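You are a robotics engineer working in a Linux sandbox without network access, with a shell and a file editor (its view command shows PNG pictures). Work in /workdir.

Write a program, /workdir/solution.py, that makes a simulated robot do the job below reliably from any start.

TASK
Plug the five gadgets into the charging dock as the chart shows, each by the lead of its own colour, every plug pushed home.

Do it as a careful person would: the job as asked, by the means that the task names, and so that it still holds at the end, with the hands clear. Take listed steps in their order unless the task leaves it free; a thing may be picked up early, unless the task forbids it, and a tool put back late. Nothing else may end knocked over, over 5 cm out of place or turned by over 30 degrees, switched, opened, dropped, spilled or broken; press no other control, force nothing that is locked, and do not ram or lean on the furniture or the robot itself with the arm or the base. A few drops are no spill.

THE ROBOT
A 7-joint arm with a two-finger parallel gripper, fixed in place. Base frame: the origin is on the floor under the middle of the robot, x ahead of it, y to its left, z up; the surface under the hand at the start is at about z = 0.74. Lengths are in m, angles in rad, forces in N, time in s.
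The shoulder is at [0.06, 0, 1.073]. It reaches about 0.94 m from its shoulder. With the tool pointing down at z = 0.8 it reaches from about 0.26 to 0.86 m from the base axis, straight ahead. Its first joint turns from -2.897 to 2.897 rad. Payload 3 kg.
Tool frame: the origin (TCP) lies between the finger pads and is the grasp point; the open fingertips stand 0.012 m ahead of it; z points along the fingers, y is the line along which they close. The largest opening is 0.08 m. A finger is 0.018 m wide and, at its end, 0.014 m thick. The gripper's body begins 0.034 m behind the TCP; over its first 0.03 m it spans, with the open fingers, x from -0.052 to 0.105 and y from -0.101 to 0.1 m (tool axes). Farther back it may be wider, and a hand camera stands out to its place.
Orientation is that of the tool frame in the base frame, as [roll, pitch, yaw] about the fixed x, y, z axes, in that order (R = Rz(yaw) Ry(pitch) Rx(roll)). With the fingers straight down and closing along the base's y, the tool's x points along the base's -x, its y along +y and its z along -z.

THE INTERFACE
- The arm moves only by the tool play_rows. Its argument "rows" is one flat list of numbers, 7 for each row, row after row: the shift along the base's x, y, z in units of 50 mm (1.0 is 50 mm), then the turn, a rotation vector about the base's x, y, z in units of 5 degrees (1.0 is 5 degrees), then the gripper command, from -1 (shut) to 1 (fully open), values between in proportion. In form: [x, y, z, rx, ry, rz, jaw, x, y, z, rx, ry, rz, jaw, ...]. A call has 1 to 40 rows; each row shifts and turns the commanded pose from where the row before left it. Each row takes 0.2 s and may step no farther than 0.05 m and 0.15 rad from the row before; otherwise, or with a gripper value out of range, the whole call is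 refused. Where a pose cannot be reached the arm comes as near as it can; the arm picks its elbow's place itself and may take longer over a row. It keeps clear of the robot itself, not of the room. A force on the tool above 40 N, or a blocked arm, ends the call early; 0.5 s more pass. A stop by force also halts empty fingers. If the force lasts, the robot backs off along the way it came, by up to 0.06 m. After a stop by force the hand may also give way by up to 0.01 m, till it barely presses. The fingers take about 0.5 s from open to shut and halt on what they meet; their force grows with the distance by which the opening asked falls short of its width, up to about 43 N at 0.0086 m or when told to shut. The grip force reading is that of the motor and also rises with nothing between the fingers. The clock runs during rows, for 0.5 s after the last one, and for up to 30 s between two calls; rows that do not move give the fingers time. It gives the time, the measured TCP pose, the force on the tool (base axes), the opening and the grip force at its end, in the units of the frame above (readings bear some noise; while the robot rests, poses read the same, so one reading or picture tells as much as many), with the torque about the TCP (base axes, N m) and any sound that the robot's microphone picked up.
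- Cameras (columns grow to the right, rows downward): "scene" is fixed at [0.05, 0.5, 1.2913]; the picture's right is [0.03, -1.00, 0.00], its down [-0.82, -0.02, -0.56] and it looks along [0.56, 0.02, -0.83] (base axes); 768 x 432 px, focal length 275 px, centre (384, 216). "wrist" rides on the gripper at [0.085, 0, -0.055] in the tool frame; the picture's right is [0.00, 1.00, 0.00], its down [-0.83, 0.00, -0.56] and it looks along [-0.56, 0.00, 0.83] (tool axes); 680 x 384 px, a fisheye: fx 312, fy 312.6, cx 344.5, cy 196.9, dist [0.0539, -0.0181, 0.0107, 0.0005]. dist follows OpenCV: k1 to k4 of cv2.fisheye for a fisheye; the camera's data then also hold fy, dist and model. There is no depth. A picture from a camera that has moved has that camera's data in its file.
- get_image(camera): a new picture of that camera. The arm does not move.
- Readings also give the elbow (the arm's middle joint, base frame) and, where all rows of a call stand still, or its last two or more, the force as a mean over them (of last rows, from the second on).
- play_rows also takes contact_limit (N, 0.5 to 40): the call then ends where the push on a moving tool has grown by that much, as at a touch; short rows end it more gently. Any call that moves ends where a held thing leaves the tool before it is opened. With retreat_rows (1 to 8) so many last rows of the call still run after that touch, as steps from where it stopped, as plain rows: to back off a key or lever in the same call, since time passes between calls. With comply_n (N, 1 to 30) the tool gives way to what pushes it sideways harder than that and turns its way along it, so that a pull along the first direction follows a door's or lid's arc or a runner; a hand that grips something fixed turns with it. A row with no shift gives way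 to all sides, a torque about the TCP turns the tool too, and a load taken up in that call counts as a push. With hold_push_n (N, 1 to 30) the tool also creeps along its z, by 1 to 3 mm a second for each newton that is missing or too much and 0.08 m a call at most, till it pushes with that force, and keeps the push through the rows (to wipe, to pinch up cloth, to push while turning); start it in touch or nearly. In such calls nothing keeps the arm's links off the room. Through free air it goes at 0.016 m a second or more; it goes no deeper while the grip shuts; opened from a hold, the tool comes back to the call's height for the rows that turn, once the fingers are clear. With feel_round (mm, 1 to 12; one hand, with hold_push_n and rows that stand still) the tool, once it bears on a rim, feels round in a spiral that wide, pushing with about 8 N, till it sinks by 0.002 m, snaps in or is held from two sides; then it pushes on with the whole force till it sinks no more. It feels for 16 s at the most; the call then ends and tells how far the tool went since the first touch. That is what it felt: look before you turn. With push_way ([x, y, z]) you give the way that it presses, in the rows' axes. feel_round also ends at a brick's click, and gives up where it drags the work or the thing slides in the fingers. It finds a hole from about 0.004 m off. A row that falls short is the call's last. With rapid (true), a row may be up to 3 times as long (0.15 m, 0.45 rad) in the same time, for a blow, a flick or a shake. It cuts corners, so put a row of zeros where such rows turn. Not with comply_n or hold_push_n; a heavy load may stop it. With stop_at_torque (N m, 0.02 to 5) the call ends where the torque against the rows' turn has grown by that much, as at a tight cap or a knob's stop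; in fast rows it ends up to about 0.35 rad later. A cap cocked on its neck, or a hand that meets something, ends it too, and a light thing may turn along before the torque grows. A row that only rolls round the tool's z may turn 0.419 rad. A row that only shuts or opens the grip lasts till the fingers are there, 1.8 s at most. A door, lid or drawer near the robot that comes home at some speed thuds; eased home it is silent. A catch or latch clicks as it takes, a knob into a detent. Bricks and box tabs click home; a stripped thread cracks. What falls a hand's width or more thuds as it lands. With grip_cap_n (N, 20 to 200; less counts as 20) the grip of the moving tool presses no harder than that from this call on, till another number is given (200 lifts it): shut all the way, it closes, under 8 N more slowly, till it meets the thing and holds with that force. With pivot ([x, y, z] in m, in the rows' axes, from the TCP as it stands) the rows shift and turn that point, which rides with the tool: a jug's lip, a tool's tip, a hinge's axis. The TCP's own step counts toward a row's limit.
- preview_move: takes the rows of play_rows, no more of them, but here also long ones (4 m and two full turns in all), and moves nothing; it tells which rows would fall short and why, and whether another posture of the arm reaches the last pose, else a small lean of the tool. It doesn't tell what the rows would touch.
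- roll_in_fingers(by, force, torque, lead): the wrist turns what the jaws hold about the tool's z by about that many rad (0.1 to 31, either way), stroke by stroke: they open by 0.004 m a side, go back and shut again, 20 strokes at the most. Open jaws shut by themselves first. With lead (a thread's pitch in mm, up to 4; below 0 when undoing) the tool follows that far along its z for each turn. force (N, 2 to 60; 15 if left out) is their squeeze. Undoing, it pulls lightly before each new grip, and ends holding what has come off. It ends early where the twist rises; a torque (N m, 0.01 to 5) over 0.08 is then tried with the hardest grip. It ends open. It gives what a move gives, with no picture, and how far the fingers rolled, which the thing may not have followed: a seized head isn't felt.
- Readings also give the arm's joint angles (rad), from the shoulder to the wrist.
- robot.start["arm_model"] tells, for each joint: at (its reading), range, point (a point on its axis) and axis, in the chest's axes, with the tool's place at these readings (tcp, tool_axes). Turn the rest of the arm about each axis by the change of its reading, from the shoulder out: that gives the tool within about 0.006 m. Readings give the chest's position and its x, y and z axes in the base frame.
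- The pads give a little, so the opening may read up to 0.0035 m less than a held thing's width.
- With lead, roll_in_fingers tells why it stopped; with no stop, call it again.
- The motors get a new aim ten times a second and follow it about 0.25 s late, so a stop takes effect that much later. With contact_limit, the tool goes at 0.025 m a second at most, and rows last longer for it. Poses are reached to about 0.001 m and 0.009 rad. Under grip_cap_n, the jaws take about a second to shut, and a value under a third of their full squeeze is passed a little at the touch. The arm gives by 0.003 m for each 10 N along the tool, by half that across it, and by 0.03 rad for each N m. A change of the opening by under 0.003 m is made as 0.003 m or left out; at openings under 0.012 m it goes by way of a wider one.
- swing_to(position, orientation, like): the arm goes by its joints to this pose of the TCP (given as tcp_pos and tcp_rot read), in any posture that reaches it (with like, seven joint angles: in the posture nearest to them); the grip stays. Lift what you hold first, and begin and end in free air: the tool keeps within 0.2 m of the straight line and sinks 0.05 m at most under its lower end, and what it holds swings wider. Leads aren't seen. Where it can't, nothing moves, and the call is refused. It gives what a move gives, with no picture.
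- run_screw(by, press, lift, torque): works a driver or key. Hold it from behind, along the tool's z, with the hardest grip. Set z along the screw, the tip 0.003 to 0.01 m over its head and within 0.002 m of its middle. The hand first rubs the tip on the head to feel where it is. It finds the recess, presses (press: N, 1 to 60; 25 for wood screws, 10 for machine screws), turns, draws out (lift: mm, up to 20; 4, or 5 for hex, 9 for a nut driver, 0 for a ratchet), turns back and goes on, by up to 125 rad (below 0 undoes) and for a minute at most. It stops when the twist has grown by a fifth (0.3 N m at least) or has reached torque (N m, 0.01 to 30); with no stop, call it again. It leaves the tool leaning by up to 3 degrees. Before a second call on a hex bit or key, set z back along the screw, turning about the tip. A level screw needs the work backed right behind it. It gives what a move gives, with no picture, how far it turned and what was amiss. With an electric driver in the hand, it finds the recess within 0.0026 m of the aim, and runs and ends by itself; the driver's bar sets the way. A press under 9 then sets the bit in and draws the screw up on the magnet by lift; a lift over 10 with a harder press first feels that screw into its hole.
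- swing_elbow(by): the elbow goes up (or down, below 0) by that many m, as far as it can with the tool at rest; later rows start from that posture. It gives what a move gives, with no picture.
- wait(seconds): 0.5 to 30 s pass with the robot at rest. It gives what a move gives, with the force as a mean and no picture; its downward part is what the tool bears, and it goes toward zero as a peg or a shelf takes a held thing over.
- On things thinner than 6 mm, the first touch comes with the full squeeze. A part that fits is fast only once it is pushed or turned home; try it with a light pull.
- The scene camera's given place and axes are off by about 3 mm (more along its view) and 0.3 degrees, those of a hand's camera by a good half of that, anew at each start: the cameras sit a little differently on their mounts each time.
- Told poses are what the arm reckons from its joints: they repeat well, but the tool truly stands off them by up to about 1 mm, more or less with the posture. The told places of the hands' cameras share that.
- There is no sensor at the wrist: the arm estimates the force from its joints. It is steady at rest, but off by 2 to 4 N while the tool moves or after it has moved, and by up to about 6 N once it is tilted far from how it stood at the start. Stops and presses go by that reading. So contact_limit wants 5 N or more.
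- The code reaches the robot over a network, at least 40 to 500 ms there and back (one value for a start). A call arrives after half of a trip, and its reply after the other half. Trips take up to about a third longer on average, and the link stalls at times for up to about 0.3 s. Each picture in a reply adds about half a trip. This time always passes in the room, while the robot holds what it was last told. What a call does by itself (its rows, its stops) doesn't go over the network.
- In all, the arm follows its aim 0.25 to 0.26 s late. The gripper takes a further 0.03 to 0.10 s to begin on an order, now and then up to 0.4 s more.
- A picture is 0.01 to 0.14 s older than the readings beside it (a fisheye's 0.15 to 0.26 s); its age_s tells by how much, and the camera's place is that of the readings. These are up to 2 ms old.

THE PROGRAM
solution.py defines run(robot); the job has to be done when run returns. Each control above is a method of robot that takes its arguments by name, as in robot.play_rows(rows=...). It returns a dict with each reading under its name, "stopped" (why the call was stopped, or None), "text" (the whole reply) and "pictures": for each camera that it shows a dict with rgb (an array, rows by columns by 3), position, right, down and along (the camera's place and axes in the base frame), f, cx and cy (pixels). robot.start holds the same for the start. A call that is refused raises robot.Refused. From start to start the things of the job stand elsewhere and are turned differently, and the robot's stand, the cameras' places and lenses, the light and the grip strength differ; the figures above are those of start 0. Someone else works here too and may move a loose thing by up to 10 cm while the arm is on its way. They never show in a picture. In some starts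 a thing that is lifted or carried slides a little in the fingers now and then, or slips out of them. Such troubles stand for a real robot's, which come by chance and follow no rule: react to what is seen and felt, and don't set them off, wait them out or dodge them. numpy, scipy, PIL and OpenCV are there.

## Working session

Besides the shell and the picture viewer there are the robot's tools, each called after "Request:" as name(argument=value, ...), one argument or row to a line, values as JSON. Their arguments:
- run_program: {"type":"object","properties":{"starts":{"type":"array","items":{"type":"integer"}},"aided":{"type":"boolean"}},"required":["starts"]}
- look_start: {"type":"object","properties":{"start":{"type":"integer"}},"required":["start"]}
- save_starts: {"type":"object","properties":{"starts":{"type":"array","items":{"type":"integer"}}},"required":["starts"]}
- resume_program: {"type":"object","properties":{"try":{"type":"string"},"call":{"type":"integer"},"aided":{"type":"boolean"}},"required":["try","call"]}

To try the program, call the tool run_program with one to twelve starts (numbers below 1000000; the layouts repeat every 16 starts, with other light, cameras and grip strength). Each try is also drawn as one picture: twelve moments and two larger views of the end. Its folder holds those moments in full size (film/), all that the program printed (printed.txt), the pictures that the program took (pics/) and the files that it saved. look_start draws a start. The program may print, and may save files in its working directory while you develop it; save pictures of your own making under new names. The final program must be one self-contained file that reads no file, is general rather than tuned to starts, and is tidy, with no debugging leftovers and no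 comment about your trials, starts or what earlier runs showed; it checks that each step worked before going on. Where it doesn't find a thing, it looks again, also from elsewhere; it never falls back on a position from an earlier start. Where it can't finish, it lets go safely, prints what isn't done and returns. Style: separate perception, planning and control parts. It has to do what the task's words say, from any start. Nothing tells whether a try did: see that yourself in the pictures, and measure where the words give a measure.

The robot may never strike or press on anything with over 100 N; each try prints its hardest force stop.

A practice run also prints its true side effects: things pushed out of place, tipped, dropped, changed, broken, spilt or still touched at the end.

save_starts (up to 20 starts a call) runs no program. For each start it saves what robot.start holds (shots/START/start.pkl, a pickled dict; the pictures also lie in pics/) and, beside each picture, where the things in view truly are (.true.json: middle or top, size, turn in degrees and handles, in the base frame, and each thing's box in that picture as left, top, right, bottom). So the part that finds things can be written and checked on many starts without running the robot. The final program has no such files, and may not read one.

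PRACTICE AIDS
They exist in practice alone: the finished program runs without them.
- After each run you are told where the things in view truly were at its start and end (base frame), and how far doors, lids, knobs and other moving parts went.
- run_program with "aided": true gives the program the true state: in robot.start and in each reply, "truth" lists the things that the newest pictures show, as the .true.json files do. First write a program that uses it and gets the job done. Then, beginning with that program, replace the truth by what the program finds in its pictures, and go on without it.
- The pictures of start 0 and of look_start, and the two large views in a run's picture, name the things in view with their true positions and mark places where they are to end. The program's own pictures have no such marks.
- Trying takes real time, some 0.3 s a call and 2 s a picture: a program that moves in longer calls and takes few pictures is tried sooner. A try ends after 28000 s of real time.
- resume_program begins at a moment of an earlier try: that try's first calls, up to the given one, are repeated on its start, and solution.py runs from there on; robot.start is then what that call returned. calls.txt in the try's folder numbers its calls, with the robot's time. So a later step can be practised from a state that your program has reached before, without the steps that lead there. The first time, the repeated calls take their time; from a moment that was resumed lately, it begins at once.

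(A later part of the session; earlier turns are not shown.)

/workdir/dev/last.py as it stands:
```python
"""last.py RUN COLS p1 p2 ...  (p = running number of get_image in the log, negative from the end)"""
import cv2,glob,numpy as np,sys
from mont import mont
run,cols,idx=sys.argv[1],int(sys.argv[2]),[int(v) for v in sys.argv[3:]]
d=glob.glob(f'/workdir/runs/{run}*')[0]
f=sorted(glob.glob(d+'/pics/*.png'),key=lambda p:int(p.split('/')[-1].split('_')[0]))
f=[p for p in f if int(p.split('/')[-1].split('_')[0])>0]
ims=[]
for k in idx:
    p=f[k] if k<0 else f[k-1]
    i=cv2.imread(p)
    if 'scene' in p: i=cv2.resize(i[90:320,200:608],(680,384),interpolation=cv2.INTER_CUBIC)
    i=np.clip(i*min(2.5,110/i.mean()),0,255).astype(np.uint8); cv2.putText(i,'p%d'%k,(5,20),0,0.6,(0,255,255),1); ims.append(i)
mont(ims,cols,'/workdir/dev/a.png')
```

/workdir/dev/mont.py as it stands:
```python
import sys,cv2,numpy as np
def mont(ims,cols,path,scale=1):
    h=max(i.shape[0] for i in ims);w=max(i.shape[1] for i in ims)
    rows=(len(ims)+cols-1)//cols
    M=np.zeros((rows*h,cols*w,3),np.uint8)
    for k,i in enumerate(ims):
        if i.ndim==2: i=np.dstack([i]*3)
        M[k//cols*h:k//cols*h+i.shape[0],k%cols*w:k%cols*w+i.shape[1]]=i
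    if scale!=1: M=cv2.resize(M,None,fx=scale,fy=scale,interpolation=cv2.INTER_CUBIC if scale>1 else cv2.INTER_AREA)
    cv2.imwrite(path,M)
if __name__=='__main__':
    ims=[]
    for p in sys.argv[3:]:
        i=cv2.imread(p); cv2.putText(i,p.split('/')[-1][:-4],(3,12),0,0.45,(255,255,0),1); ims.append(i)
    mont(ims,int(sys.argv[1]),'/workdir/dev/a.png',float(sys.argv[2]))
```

View /workdir/dev/a.png

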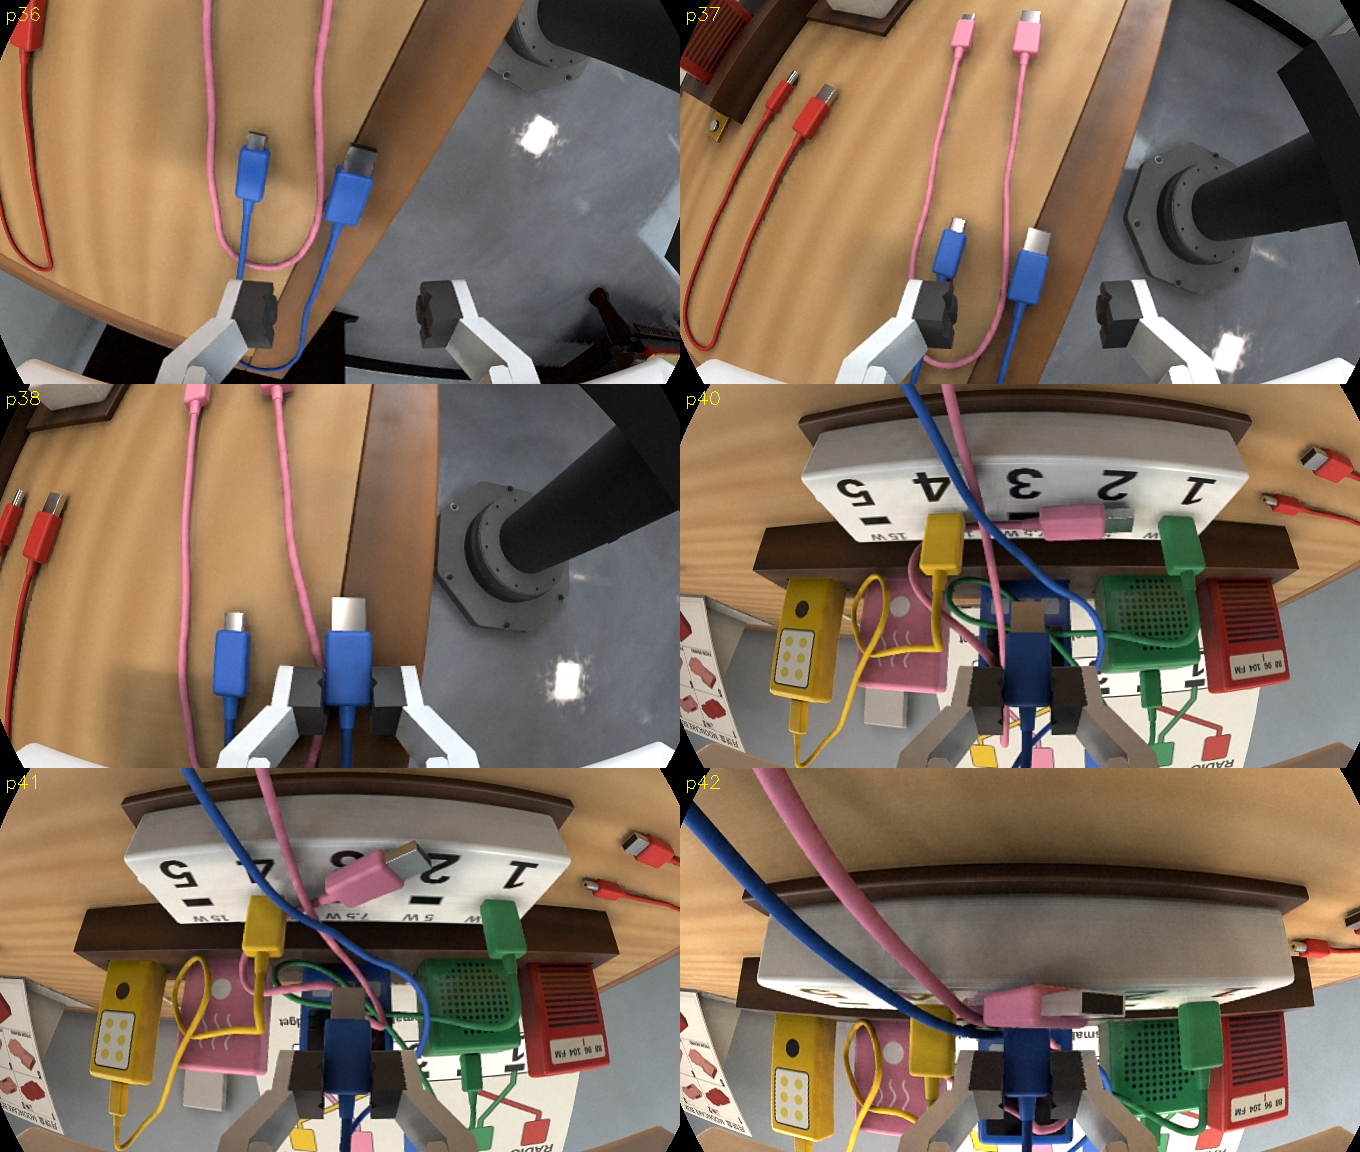

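View /workdir/dev/b.png

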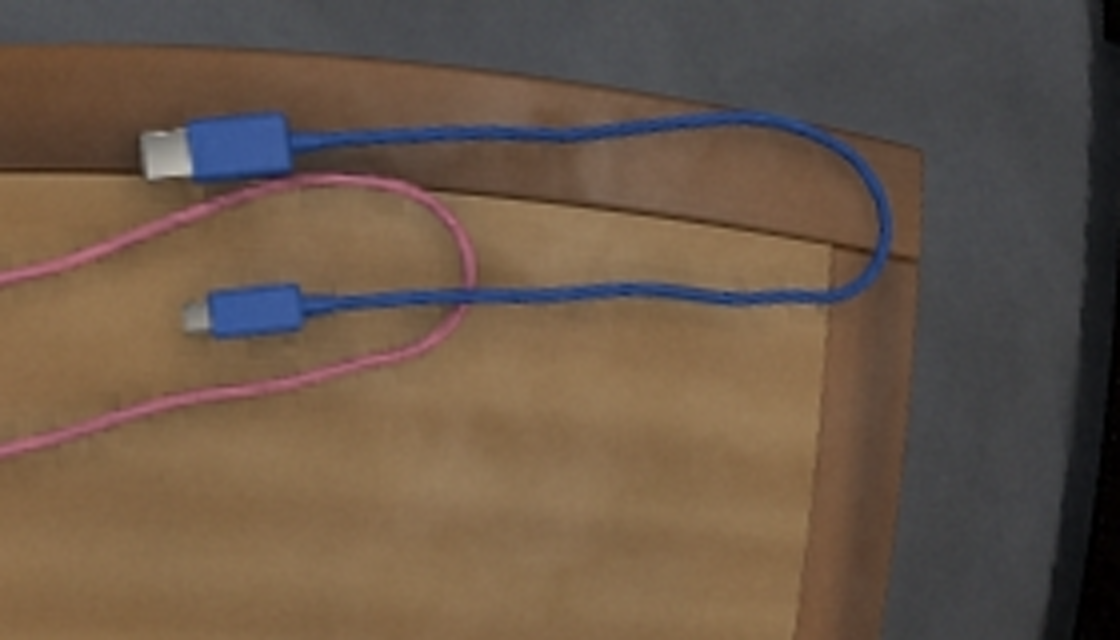

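```bash
cd /workdir/dev; ./sl 052_start73 86 213 160 | cut -c1-150
```

```text
[86 p14] next green s [37.9 -138.8 4. ] hd28 p-0 m0.08
[93 p16] over s [39.1 -138.1 7. ] hd24 p-15 m0.03 30.95 21.5mm
[96 p16] down 0.9mm 37.99 21.5mm
[97 p16] shut s a=48.4 yaw=-0.1 hold[-6.6 0. 8.8] tip[14.1 -0. 27.2] 37.93 11.5mm 27.00
[99 p17] along 4.7mm 61 s a=48.4 yaw=-0.1 hold[-9. -0.3 6.6] tip[11.7 -0.3 25. ]
[101 p17] prop [30. -21. 33.6] 0 -22 touch 1.0mm
[106 p17] stroked 13.50 [2.7 2. 12.8]
[107 p17] stroked 10.81 [1.3 0.3 11.6]
[108 p17] stroked 8.12 [0.8 0.2 10.9]
[117 p18] expected s a=26.0 yaw=-0.1 hold[-9.3 -0.3 6.1] tip[2.9 -0.3 31. ]
[117 p18] pivoted s a=27.9 yaw=-0.1 hold[-11.2 -0.5 4.6] tip[1.8 -0.5 29.2] 11.5mm [0.2 -0.2 0.3 0.8]
[120 p19] hover -0.2mm 0.73 [1. 0.7 -0. 1.6 -0.2 0.3 0.4]
[122 p19] touch 3.4mm 0.90
[124 p19] touch 0.2mm 2.60
[124 p19] grip s a=28.1 yaw=-0.1 hold[-11. -0.5 4.8] tip[2. -0.5 29.2] hole [-0.1 0.2 0.2]
[128 p19] tap [-0. -0.] [0.4 0.3] -2.8mm 7.80
[131 p19] tap [-0.2 -0.6] [-1.1 0.2] -0.1mm 9.20
[131 p19] push -0.1mm 9.20 False [0. 0. 0.] [-0.9 -2.8 10.5]
[132 p19] push -0.1mm 15.10 False [0.1 0.1 0. ] [-2.5 -5.4 16.4]
[133 p19] push 0.0mm 20.40 False [0.5 0.9 -0.3] [-2.4 -3.7 21.7]
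[133 p19] JAM 0.0mm 20.40 [-0.7 0.3]
[135 p20] push 0.4mm 5.60 False [0. 0. 0.] [0. -2.5 6.9]
[136 p20] push 0.4mm 11.00 False [0.4 0.4 0. ] [-1.1 -3.2 12.3]
[137 p20] push 0.5mm 16.10 False [0. 0. -0.2] [-0.6 -3.2 17.4]
[138 p20] push 1.1mm 20.00 False [1.3 1.1 -0.8] [0.6 -2.7 21.3]
[138 p20] JAM 1.1mm 20.00 [-1.2 -0.1]
[142 p21] tap [-0. -0.8] [-0.6 -0.9] 0.8mm 7.60
[142 p21] push 0.8mm 7.60 False [0. 0. 0.] [-1.9 -1.9 8.9]
[143 p21] push 0.8mm 12.90 False [0. 0.1 0. ] [-1.8 -2.6 14.2]
[144 p21] push 1.1mm 16.70 False [1.1 0.8 -0.4] [-1.2 -2.6 18. ]
[145 p21] push 1.4mm 21.70 False [1.6 1.5 -0.8] [1.8 0. 23. ]
[145 p21] JAM 1.4mm 21.70 [-1.5 -0.1]
[147 p22] push 2.4mm 4.30 False [0. 0. 0.] [1.8 0.5 5.6]
[148 p22] push 2.5mm 9.60 False [0.3 0.2 -0.1] [1. -1.2 10.9]
[149 p22] push 2.8mm 15.20 False [0.7 0.6 -0.5] [0.5 -2.7 16.5]
[150 p22] push 3.5mm 19.50 False [1.7 1.1 -1.3] [3.8 -1.1 20.8]
[151 p22] push 3.5mm 23.20 False [1.6 1. -1.3] [5.3 -1.6 24.5]
[152 p22] push 3.5mm 26.50 False [1.6 0.9 -1.4] [5.8 -1.1 27.8]
[153 p22] push 5.0mm 24.60 False [1.3 0.4 -2.9] [7.4 0.2 25.9]
[154 p22] push 4.9mm 27.80 False [1.2 0.5 -2.9] [7.2 -0.5 29.1]
[155 p22] push 5.1mm 29.40 False [1.2 0.5 -3. ] [7.9 -2.1 30.7]
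[155 p22] JAM 5.1mm 29.40 [0.2 -0.5]
[157 p23] push 3.9mm 5.70 False [0. 0. 0.] [4.6 2.7 7. ]
[158 p23] push 3.9mm 9.70 False [0. 0. 0.] [4.3 1.4 11. ]
[159 p23] push 3.9mm 16.20 False [0. 0.1 -0.1] [3.2 -0.7 17.5]
[160 p23] push 4.2mm 21.80 False [0.1 0.1 -0.4] [2.2 -2.2 23.1]
[161 p23] push 4.4mm 25.30 False [0.4 0.5 -0.7] [1.5 -2.9 26.6]
[162 p23] push 4.5mm 26.90 False [0.5 0.6 -0.8] [2.4 -1.8 28.2]
[163 p23] push 4.9mm 27.80 False [0.7 0.8 -1.2] [2.3 -1.6 29.1]
[164 p23] push 5.4mm 29.90 False [1.2 0.9 -1.8] [3.6 -0.8 31.2]
[164 p23] JAM 5.4mm 29.90 [-0.2 -0.2]
[166 p24] push 6.6mm 1.60 False [0. 0. 0.] [1.8 0. 2.9]
[167 p24] push 6.5mm 8.00 False [0.8 -0.4 0.1] [0.9 -2. 9.3]
[168 p24] push 6.5mm 11.80 False [1.2 -0.1 0. ] [1. -3.3 13.1]
[169 p24] push 7.4mm 17.00 False [1.5 -0.1 -0.9] [2.5 -5.3 18.3]
[170 p24] push 8.7mm 19.40 False [2.1 0.6 -2.3] [5.9 -3.2 20.7]
[171 p24] push 10.1mm 20.90 False [2.3 0.8 -3.7] [7.9 0.2 22.2]
[172 p24] push 10.3mm 25.30 False [2.4 1. -3.9] [9.2 -1.1 26.6]
[173 p24] push 10.3mm 27.30 False [2.2 0.9 -4. ] [11.9 2.4 28.6]
[174 p24] push 10.3mm 28.10 False [2.2 0.9 -4. ] [14.6 3.4 29.4]
[175 p24] push 10.3mm 30.50 False [2.1 0.8 -4. ] [15.6 4.5 31.8]
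[175 p24] JAM 10.3mm 30.50 [-0.5 -0.9]
[177 p25] push 5.8mm 8.60 False [0. 0. 0.] [7.7 1.7 9.9]
[178 p25] push 5.8mm 12.60 False [0.1 0. 0. ] [6.2 -1.2 13.9]
[179 p25] push 6.0mm 17.30 False [0.4 0.3 -0.2] [6.1 -1.3 18.6]
[180 p25] push 6.2mm 22.70 False [0.9 0.5 -0.5] [7.1 -0.1 24. ]
[181 p25] push 6.2mm 26.90 False [0.9 0.4 -0.6] [7.9 0.4 28.2]
[182 p25] push 6.2mm 28.70 False [0.9 0.4 -0.6] [8.2 -0.9 30. ]
[183 p25] push 6.2mm 31.50 False [1. 0.3 -0.7] [7.8 -1.9 32.8]
[183 p25] JAM 6.2mm 31.50 [-0.3 -0.5]
[185 p26] push 7.4mm -0.30 False [0. 0. 0.] [0. -1.3 1. ]
[186 p26] push 7.6mm 4.80 False [0. 0. -0.2] [0.1 -2.1 6.1]
[187 p26] push 7.8mm 8.50 False [0. -0.2 -0.4] [0.3 -2. 9.8]
[188 p26] push 7.8mm 14.40 False [0.6 0.1 -0.4] [-0.4 -3.8 15.7]
[189 p26] push 7.8mm 20.40 False [1.1 0.6 -0.5] [-0.4 -5.6 21.7]
[190 p26] push 7.9mm 24.40 False [1.1 0.4 -0.6] [0.1 -5.5 25.7]
[191 p26] push 8.2mm 26.60 False [0.7 0. -0.9] [1.4 -6.4 27.9]
[192 p26] push 8.4mm 30.40 False [0.5 -0.3 -1.2] [0.8 -6.5 31.7]
[192 p26] JAM 8.4mm 30.40 [0.5 -0.6]
[196 p28] stuck
[197 p28] STOP stopped in row 11: the force on the tool changed by as much as was asked; the commanded pose now lie [-0.5, 0.0, 3.6]
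[199 p28] after
[202 p28] regrip 0.0mm
[213 p30] next blue W [-214.8 -173.5 4.2] hd111 p-1 m0.06
```

```bash
cd /workdir/dev; ./sl 052_start66 570 634 160 | cut -c1-190; grep -n "seat" ../runs/052_start73/log.txt | cut -c1-170 | head -12
```

```text
[571 p78] along 10.9mm 13 W a=44.1 yaw=-0.2 hold[-1.3 -0.1 14.1] tip[22.2 -0.3 38.4]
[574 p78] shut W a=44.1 yaw=-0.2 hold[-7.7 0. 8.4] tip[15.8 -0.1 32.6] 45.89 15.0mm 30.80
[576 p79] along 9.7mm 35 W a=44.1 yaw=-0.2 hold[-4.6 -0.4 11.6] tip[18.9 -0.5 35.9]
[578 p79] prop [220. -170. 0.] 4 -18 touch -0.1mm
[581 p79] stroked 14.90 [2.9 -2. 15.2]
[582 p79] stroked 12.64 [1.5 -1.8 14.9]
[583 p79] stroked 10.38 [-1.6 -0.8 16.8]
[592 p80] expected W a=26.0 yaw=-0.2 hold[-6.1 -0.4 12. ] tip[8.7 -0.5 42.4]
[592 p80] pivoted W a=32.5 yaw=-0.2 hold[-6.3 -0.8 11.2] tip[11.8 -0.9 39.7] 15.0mm [32.2 -69.5 -12. -61.8]
[595 p80] hanging [-158.9 -238.5 420.9]
[596 p80] laid
[599 p81] hover -0.2mm 0.96 [1.3 0.6 -0.3 2. -0.9 0. 1.2]
[601 p81] touch -0.4mm 1.80
[601 p81] grip W a=32.8 yaw=-0.2 hold[-6. -0.8 11.2] tip[12.2 -0.9 39.6] hole [0.2 0.2 -0.4]
[605 p81] tap [-0. -0.] [0.7 -0. ] 0.4mm 6.50
[607 p81] tap [-0.2 -0. ] [-0.2 0.2] 0.1mm 7.40
[610 p81] tap [-0. -0.8] [-0.1 -0.6] 3.8mm 5.50
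[610 p81] push 3.8mm 5.50 False [0. 0. 0.] [0.7 0. 4.9]
[611 p81] push 5.2mm 11.10 False [0.1 0.1 -1.4] [1.3 -1.5 10.5]
[612 p81] push 6.2mm 16.40 False [-0.2 0.1 -2.5] [0.7 -3.2 15.8]
[613 p81] push 6.5mm 23.00 False [-0.2 0.2 -2.8] [-0.5 -5.5 22.4]
[614 p81] push 6.6mm 27.90 False [-0.2 0.2 -3. ] [-0.8 -7.3 27.3]
[614 p81] JAM 6.6mm 27.90 [1.7 0.3]
[616 p82] STOP stopped in row 4: the force on the tool passed its limit at 40 N (the readings are from after the st [0.9, -0.4, 2.9]
[616 p82] push 9.2mm 3.50 False [0. 0. 0.] [0.9 -0.4 2.9]
[617 p82] push 9.3mm 9.90 False [0.1 0. -0.1] [-0.4 -3.1 9.3]
[618 p82] push 10.1mm 15.50 False [0.2 0.2 -1. ] [0.1 -3.8 14.9]
[619 p82] push 10.2mm 22.50 False [0.2 0.2 -1.1] [-2.4 -8.2 21.9]
[620 p82] push 10.3mm 28.50 False [0.3 0.2 -1.2] [-2.5 -10.7 27.9]
[621 p82] STOP stopped in row 1: the force on the tool passed its limit at 52 N (the readings are from after the st [0.9, -2.7, 1.4]
[621 p82] push 11.7mm 2.00 True [0.2 -0.2 -2.6] [0.9 -2.7 1.4]
[622 p82] push 11.7mm 9.90 True [0.2 -0.2 -2.7] [-0.8 -4.6 9.3]
[623 p82] push 11.8mm 17.20 True [0.4 -0.2 -2.8] [-1.9 -7.1 16.6]
[624 p82] push 11.7mm 24.60 True [0.4 -0.2 -2.8] [-2.1 -10.1 24. ]
[624 p82] home 11.7mm 24.60 True
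[627 p82] after
[634 p84] next green s [-156.6 -107.8 4.1] hd-13 p0 m0.08
355:[762 t1356 p100] seat red True ['9999999999999999999999', '9999999999999999999999', '9999999999999999999999']
356:[762 t1356 p100] seat red False ['99999999999999999999', '99999999999999999999', '99999999999999999999']
357:[762 t1356 p100] seat green True ['9999999999999999999999', '9999999999999999999999', '9999999999999999999999']
358:[762 t1356 p100] seat green False ['99500000000000000000', '79972000014410000000', '89988762000000000000']
359:[762 t1356 p100] seat blue True ['9999999999999999999999', '9999999999999999999999', '9999999999999999999999']
360:[762 t1356 p100] seat blue False ['00000000000000000000', '99999999999999999999', '44443100000000000000']
361:[762 t1356 p100] seat pink True ['9999999999999999999999', '9999999999999999999999', '9999999999999999999999']
362:[762 t1356 p100] seat pink False ['88999999999999999999', '99999999999999999999', '00000268999999999999']
363:[762 t1356 p100] seat yellow True ['8999999999999999999999', '9999999999999999999999', '9999999999999999999999']
364:[762 t1356 p100] seat yellow False ['99999999999999999999', '99999999999999999999', '99999999999999999999']
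549:[1042 t1810 p139] seat red True ['7999999999999999999999', '9999999999999999999999', '9999999999999999999999']
550:[1042 t1810 p139] seat red False ['99999999999999999999', '99999999999999999999', '99999999999999999999']
```

```bash
cd /workdir/dev; python3 last.py 052_start73 2 19 20 22 24 27 28 29 30
```

```text
(no output)
```

View /workdir/dev/a.png

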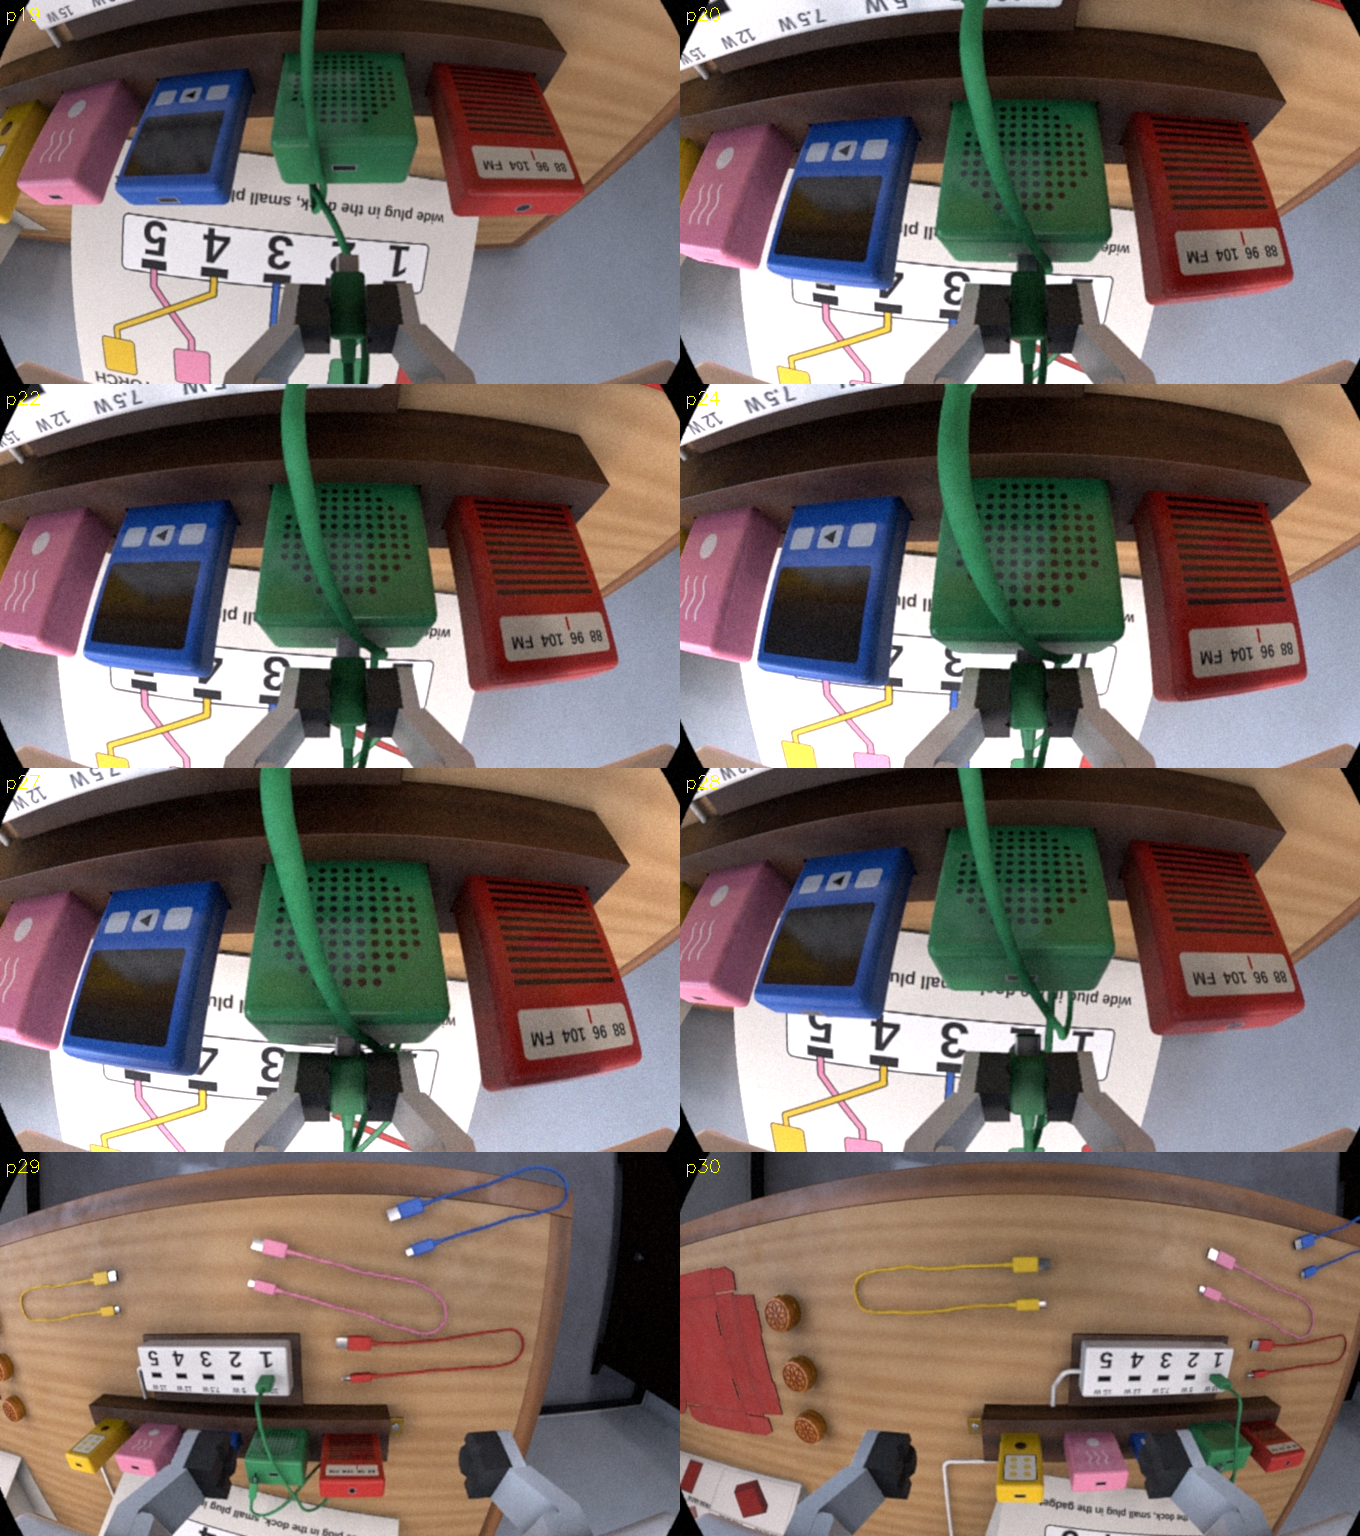

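```bash
cd /workdir/dev; ./sl 052_start73 778 1045 160 | cut -c1-150 | grep -v "push " 
```

```text
[778 p105] next green None
[782 p105] regrip 15.4mm
[783 p105] pulled [1. 0.2 -0.2] 15.4mm
[787 p105] hanging [-158. -233.4 414.8]
[788 p105] laid
[791 p106] hover 0.9mm 0.95 [1. 0.7 -0.1 1.8 -0.1 0.3 0.3]
[793 p106] touch 0.0mm -0.70
[795 p106] leaning 5.61 -0.5mm
[795 p106] grip W a=21.5 yaw=0.0 hold[-3.5 0. 3. ] tip[8.8 0. 34.4] hole [-0.2 0.1 0.2]
[800 p106] tap [-0. -0.] [0.4 1. ] 4.9mm 2.50
[805 p106] home 11.7mm 23.90 True
[808 p106] after
[815 p108] next green sE [-129.9 -81.1 5.9] hd89 p-0 m0.10
[822 p110] over sE [-130.2 -81.3 10.4] hd95 p-20 m0.06 46.27 21.5mm
[826 p110] down 1.1mm 24.18 21.5mm
[827 p110] shut sE a=52.6 yaw=0.0 hold[-9.6 -0. 10.2] tip[12.4 0. 27. ] 24.18 7.2mm 26.90
[829 p111] along 5.9mm 50 sE a=52.6 yaw=0.0 hold[-9.7 -0.4 10.1] tip[12.4 -0.4 27. ]
[831 p111] prop [-75. -21. 33.6] 4 -36 touch 0.2mm
[835 p111] stroked 14.90 [3.4 3. 11.5]
[836 p111] stroked 12.44 [0.6 1. 12. ]
[837 p111] stroked 9.98 [1. 1.2 10.9]
[838 p111] stroked 7.52 [0.7 1.7 7.7]
[839 p111] stroked 7.00 [0.4 1.6 6.4]
[848 p112] expected sE a=16.0 yaw=0.0 hold[-11.5 -0.4 8.5] tip[-3.9 -0.4 35.2]
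[848 p112] pivoted sE a=9.3 yaw=0.0 hold[-11.3 -0.4 3.3] tip[-6.8 -0.4 30.7] 7.4mm [0.2 0.7 0.4 0. ]
[851 p113] hover 0.0mm 0.91 [1. 1. -0.1 1. 0.3 1.2 -1.6]
[853 p113] touch 0.0mm 0.20
[853 p113] grip sE a=9.3 yaw=0.0 hold[-11.3 -0.4 3.3] tip[-6.8 -0.4 30.7] hole [-0.7 0.2 0.1]
[858 p113] tap [-0. -0.] [0.2 0.1] 1.0mm 6.30
[860 p113] JAM 1.0mm 17.80 [0.4 -0.7]
[869 p114] JAM 10.0mm 29.40 [5.4 -0.3]
[876 p115] JAM 8.5mm 30.30 [1.2 -0.7]
[883 p116] JAM 10.8mm 29.20 [0.3 -0.5]
[889 p117] JAM 9.1mm 30.60 [0.1 -0.1]
[897 p118] STOP stopped in row 1: the force on the tool passed its limit at 40 N (the readings are from after the st [-4.8, -3.4, 4.2]
[903 p118] JAM 11.0mm 29.40 [0.8 -0.1]
[910 p121] hover 7.7mm 0.90 [1. 1. -0.1 1. 0.3 1.2 -1.5]
[912 p121] touch 0.9mm 1.10
[912 p121] grip sE a=-2.1 yaw=0.0 hold[-13.5 -0.4 -2.9] tip[-14.6 -0.4 24.8] hole [-0.4 -0.5 0.2]
[917 p121] tap [-0. -0.] [0.2 0.6] 1.9mm 6.90
[919 p121] JAM 2.0mm 18.10 [0.3 -1. ]
[928 p122] JAM 5.6mm 29.20 [4.3 -0.5]
[935 p123] JAM 4.8mm 30.40 [0.7 -0.3]
[943 p124] JAM 6.6mm 31.40 [0.4 -0.4]
[950 p125] JAM 5.7mm 31.10 [1. -0.4]
[957 p126] JAM 7.3mm 29.30 [0.7 -0.3]
[964 p129] hover 6.4mm 0.90 [1. 1. -0.1 1. 0.1 1.2 -1.5]
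[966 p129] touch 1.8mm 0.70
[966 p129] grip sE a=-12.1 yaw=0.0 hold[-16.5 -0.4 -7.2] tip[-22.3 -0.4 20. ] hole [-0.5 -0.4 0.3]
[970 p129] tap [-0. -0.] [0.3 0.1] 0.1mm 5.30
[972 p129] tap [-0.2 -0.8] [-0.1 -1.3] -0.2mm 5.80
[975 p129] tap [-0.2 0.8] [0.2 1.4] 1.3mm 9.50
[977 p129] JAM 1.4mm 19.70 [0.7 -0.9]
[985 p130] JAM 6.5mm 30.90 [3.7 -1.1]
[992 p131] JAM 7.8mm 29.90 [1.2 -0.9]
[1000 p132] JAM 10.5mm 29.60 [0.5 -0.4]
[1009 p133] JAM 13.8mm 32.20 [-0.7 -0.3]
[1017 p134] JAM 11.6mm 29.50 [-0.3 -0.3]
[1021 p136] stuck
[1022 p136] STOP stopped in row 13: the force on the tool changed by as much as was asked; the commanded pose now lie [-0.4, 1.9, 6.2]
[1024 p136] after
[1027 p136] STOP stopped in row 9: the force on the tool changed by as much as was asked; the commanded pose now lies [-0.5, 1.0, 3.8]
[1042 p139] seat red True ['7999999999999999999999', '9999999999999999999999', '9999999999999999999999']
[1042 p139] seat red False ['99999999999999999999', '99999999999999999999', '99999999999999999999']
[1042 p139] seat green True ['9999999999999999999999', '9999999999999999999999', '9999999999999999999999']
[1042 p139] seat green False ['55400000000000000000', '67751000000000000111', '68999300000000257999']
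[1042 p139] seat blue True ['9999999999999999999999', '9999999999999999999999', '9999999999999999999999']
[1042 p139] seat blue False ['00000000000000000000', '99999999999999999999', '10000000000000000000']
[1042 p139] seat pink True ['9999999999999999999999', '9999999999999999999999', '9999999999999999999999']
[1042 p139] seat pink False ['99999999999999999999', '99999999999999999999', '00000146999999999999']
[1042 p139] seat yellow True ['7999999999999999999999', '9999999999999999999999', '9999999999999999999999']
[1042 p139] seat yellow False ['99999999999999999999', '99999999999999999999', '99999999999999999999']
```

```bash
cd /workdir/dev; python3 last.py 052_start73 2 112 113 114 115 118 120 121 122; ./sl 052_start73 851 870 160 | cut -c1-150
```

```text
[851 p113] hover 0.0mm 0.91 [1. 1. -0.1 1. 0.3 1.2 -1.6]
[853 p113] touch 0.0mm 0.20
[853 p113] grip sE a=9.3 yaw=0.0 hold[-11.3 -0.4 3.3] tip[-6.8 -0.4 30.7] hole [-0.7 0.2 0.1]
[858 p113] tap [-0. -0.] [0.2 0.1] 1.0mm 6.30
[858 p113] push 1.0mm 6.30 False [0. 0. 0.] [-2.6 -0.4 8.4]
[859 p113] push 0.7mm 12.20 False [0.7 0.5 0.3] [-1.8 -2.1 14.3]
[860 p113] push 1.0mm 17.80 False [0.8 0.2 0. ] [-1.7 -3. 19.9]
[860 p113] JAM 1.0mm 17.80 [0.4 -0.7]
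[862 p114] push 2.0mm 3.10 False [0. 0. 0.] [-2.6 -0.3 5.2]
[863 p114] push 2.1mm 9.40 False [0.3 0.1 -0.1] [-3.3 -1.6 11.5]
[864 p114] push 2.1mm 15.40 False [0.5 0.3 -0.1] [-3.4 -4.7 17.5]
[865 p114] push 5.0mm 17.70 False [2.7 -1.6 -3. ] [-1.1 -8.2 19.8]
[866 p114] push 5.9mm 19.50 False [3.1 -2.3 -3.9] [1.9 -11. 21.6]
[867 p114] push 10.1mm 19.50 False [2.6 -2.5 -8.1] [4.5 -12. 21.6]
[868 p114] push 10.1mm 24.50 False [2.7 -2.4 -8.1] [4.8 -16.7 26.6]
[869 p114] push 10.0mm 29.40 False [2.7 -2.2 -8. ] [5.1 -21.1 31.5]
[869 p114] JAM 10.0mm 29.40 [5.4 -0.3]
```

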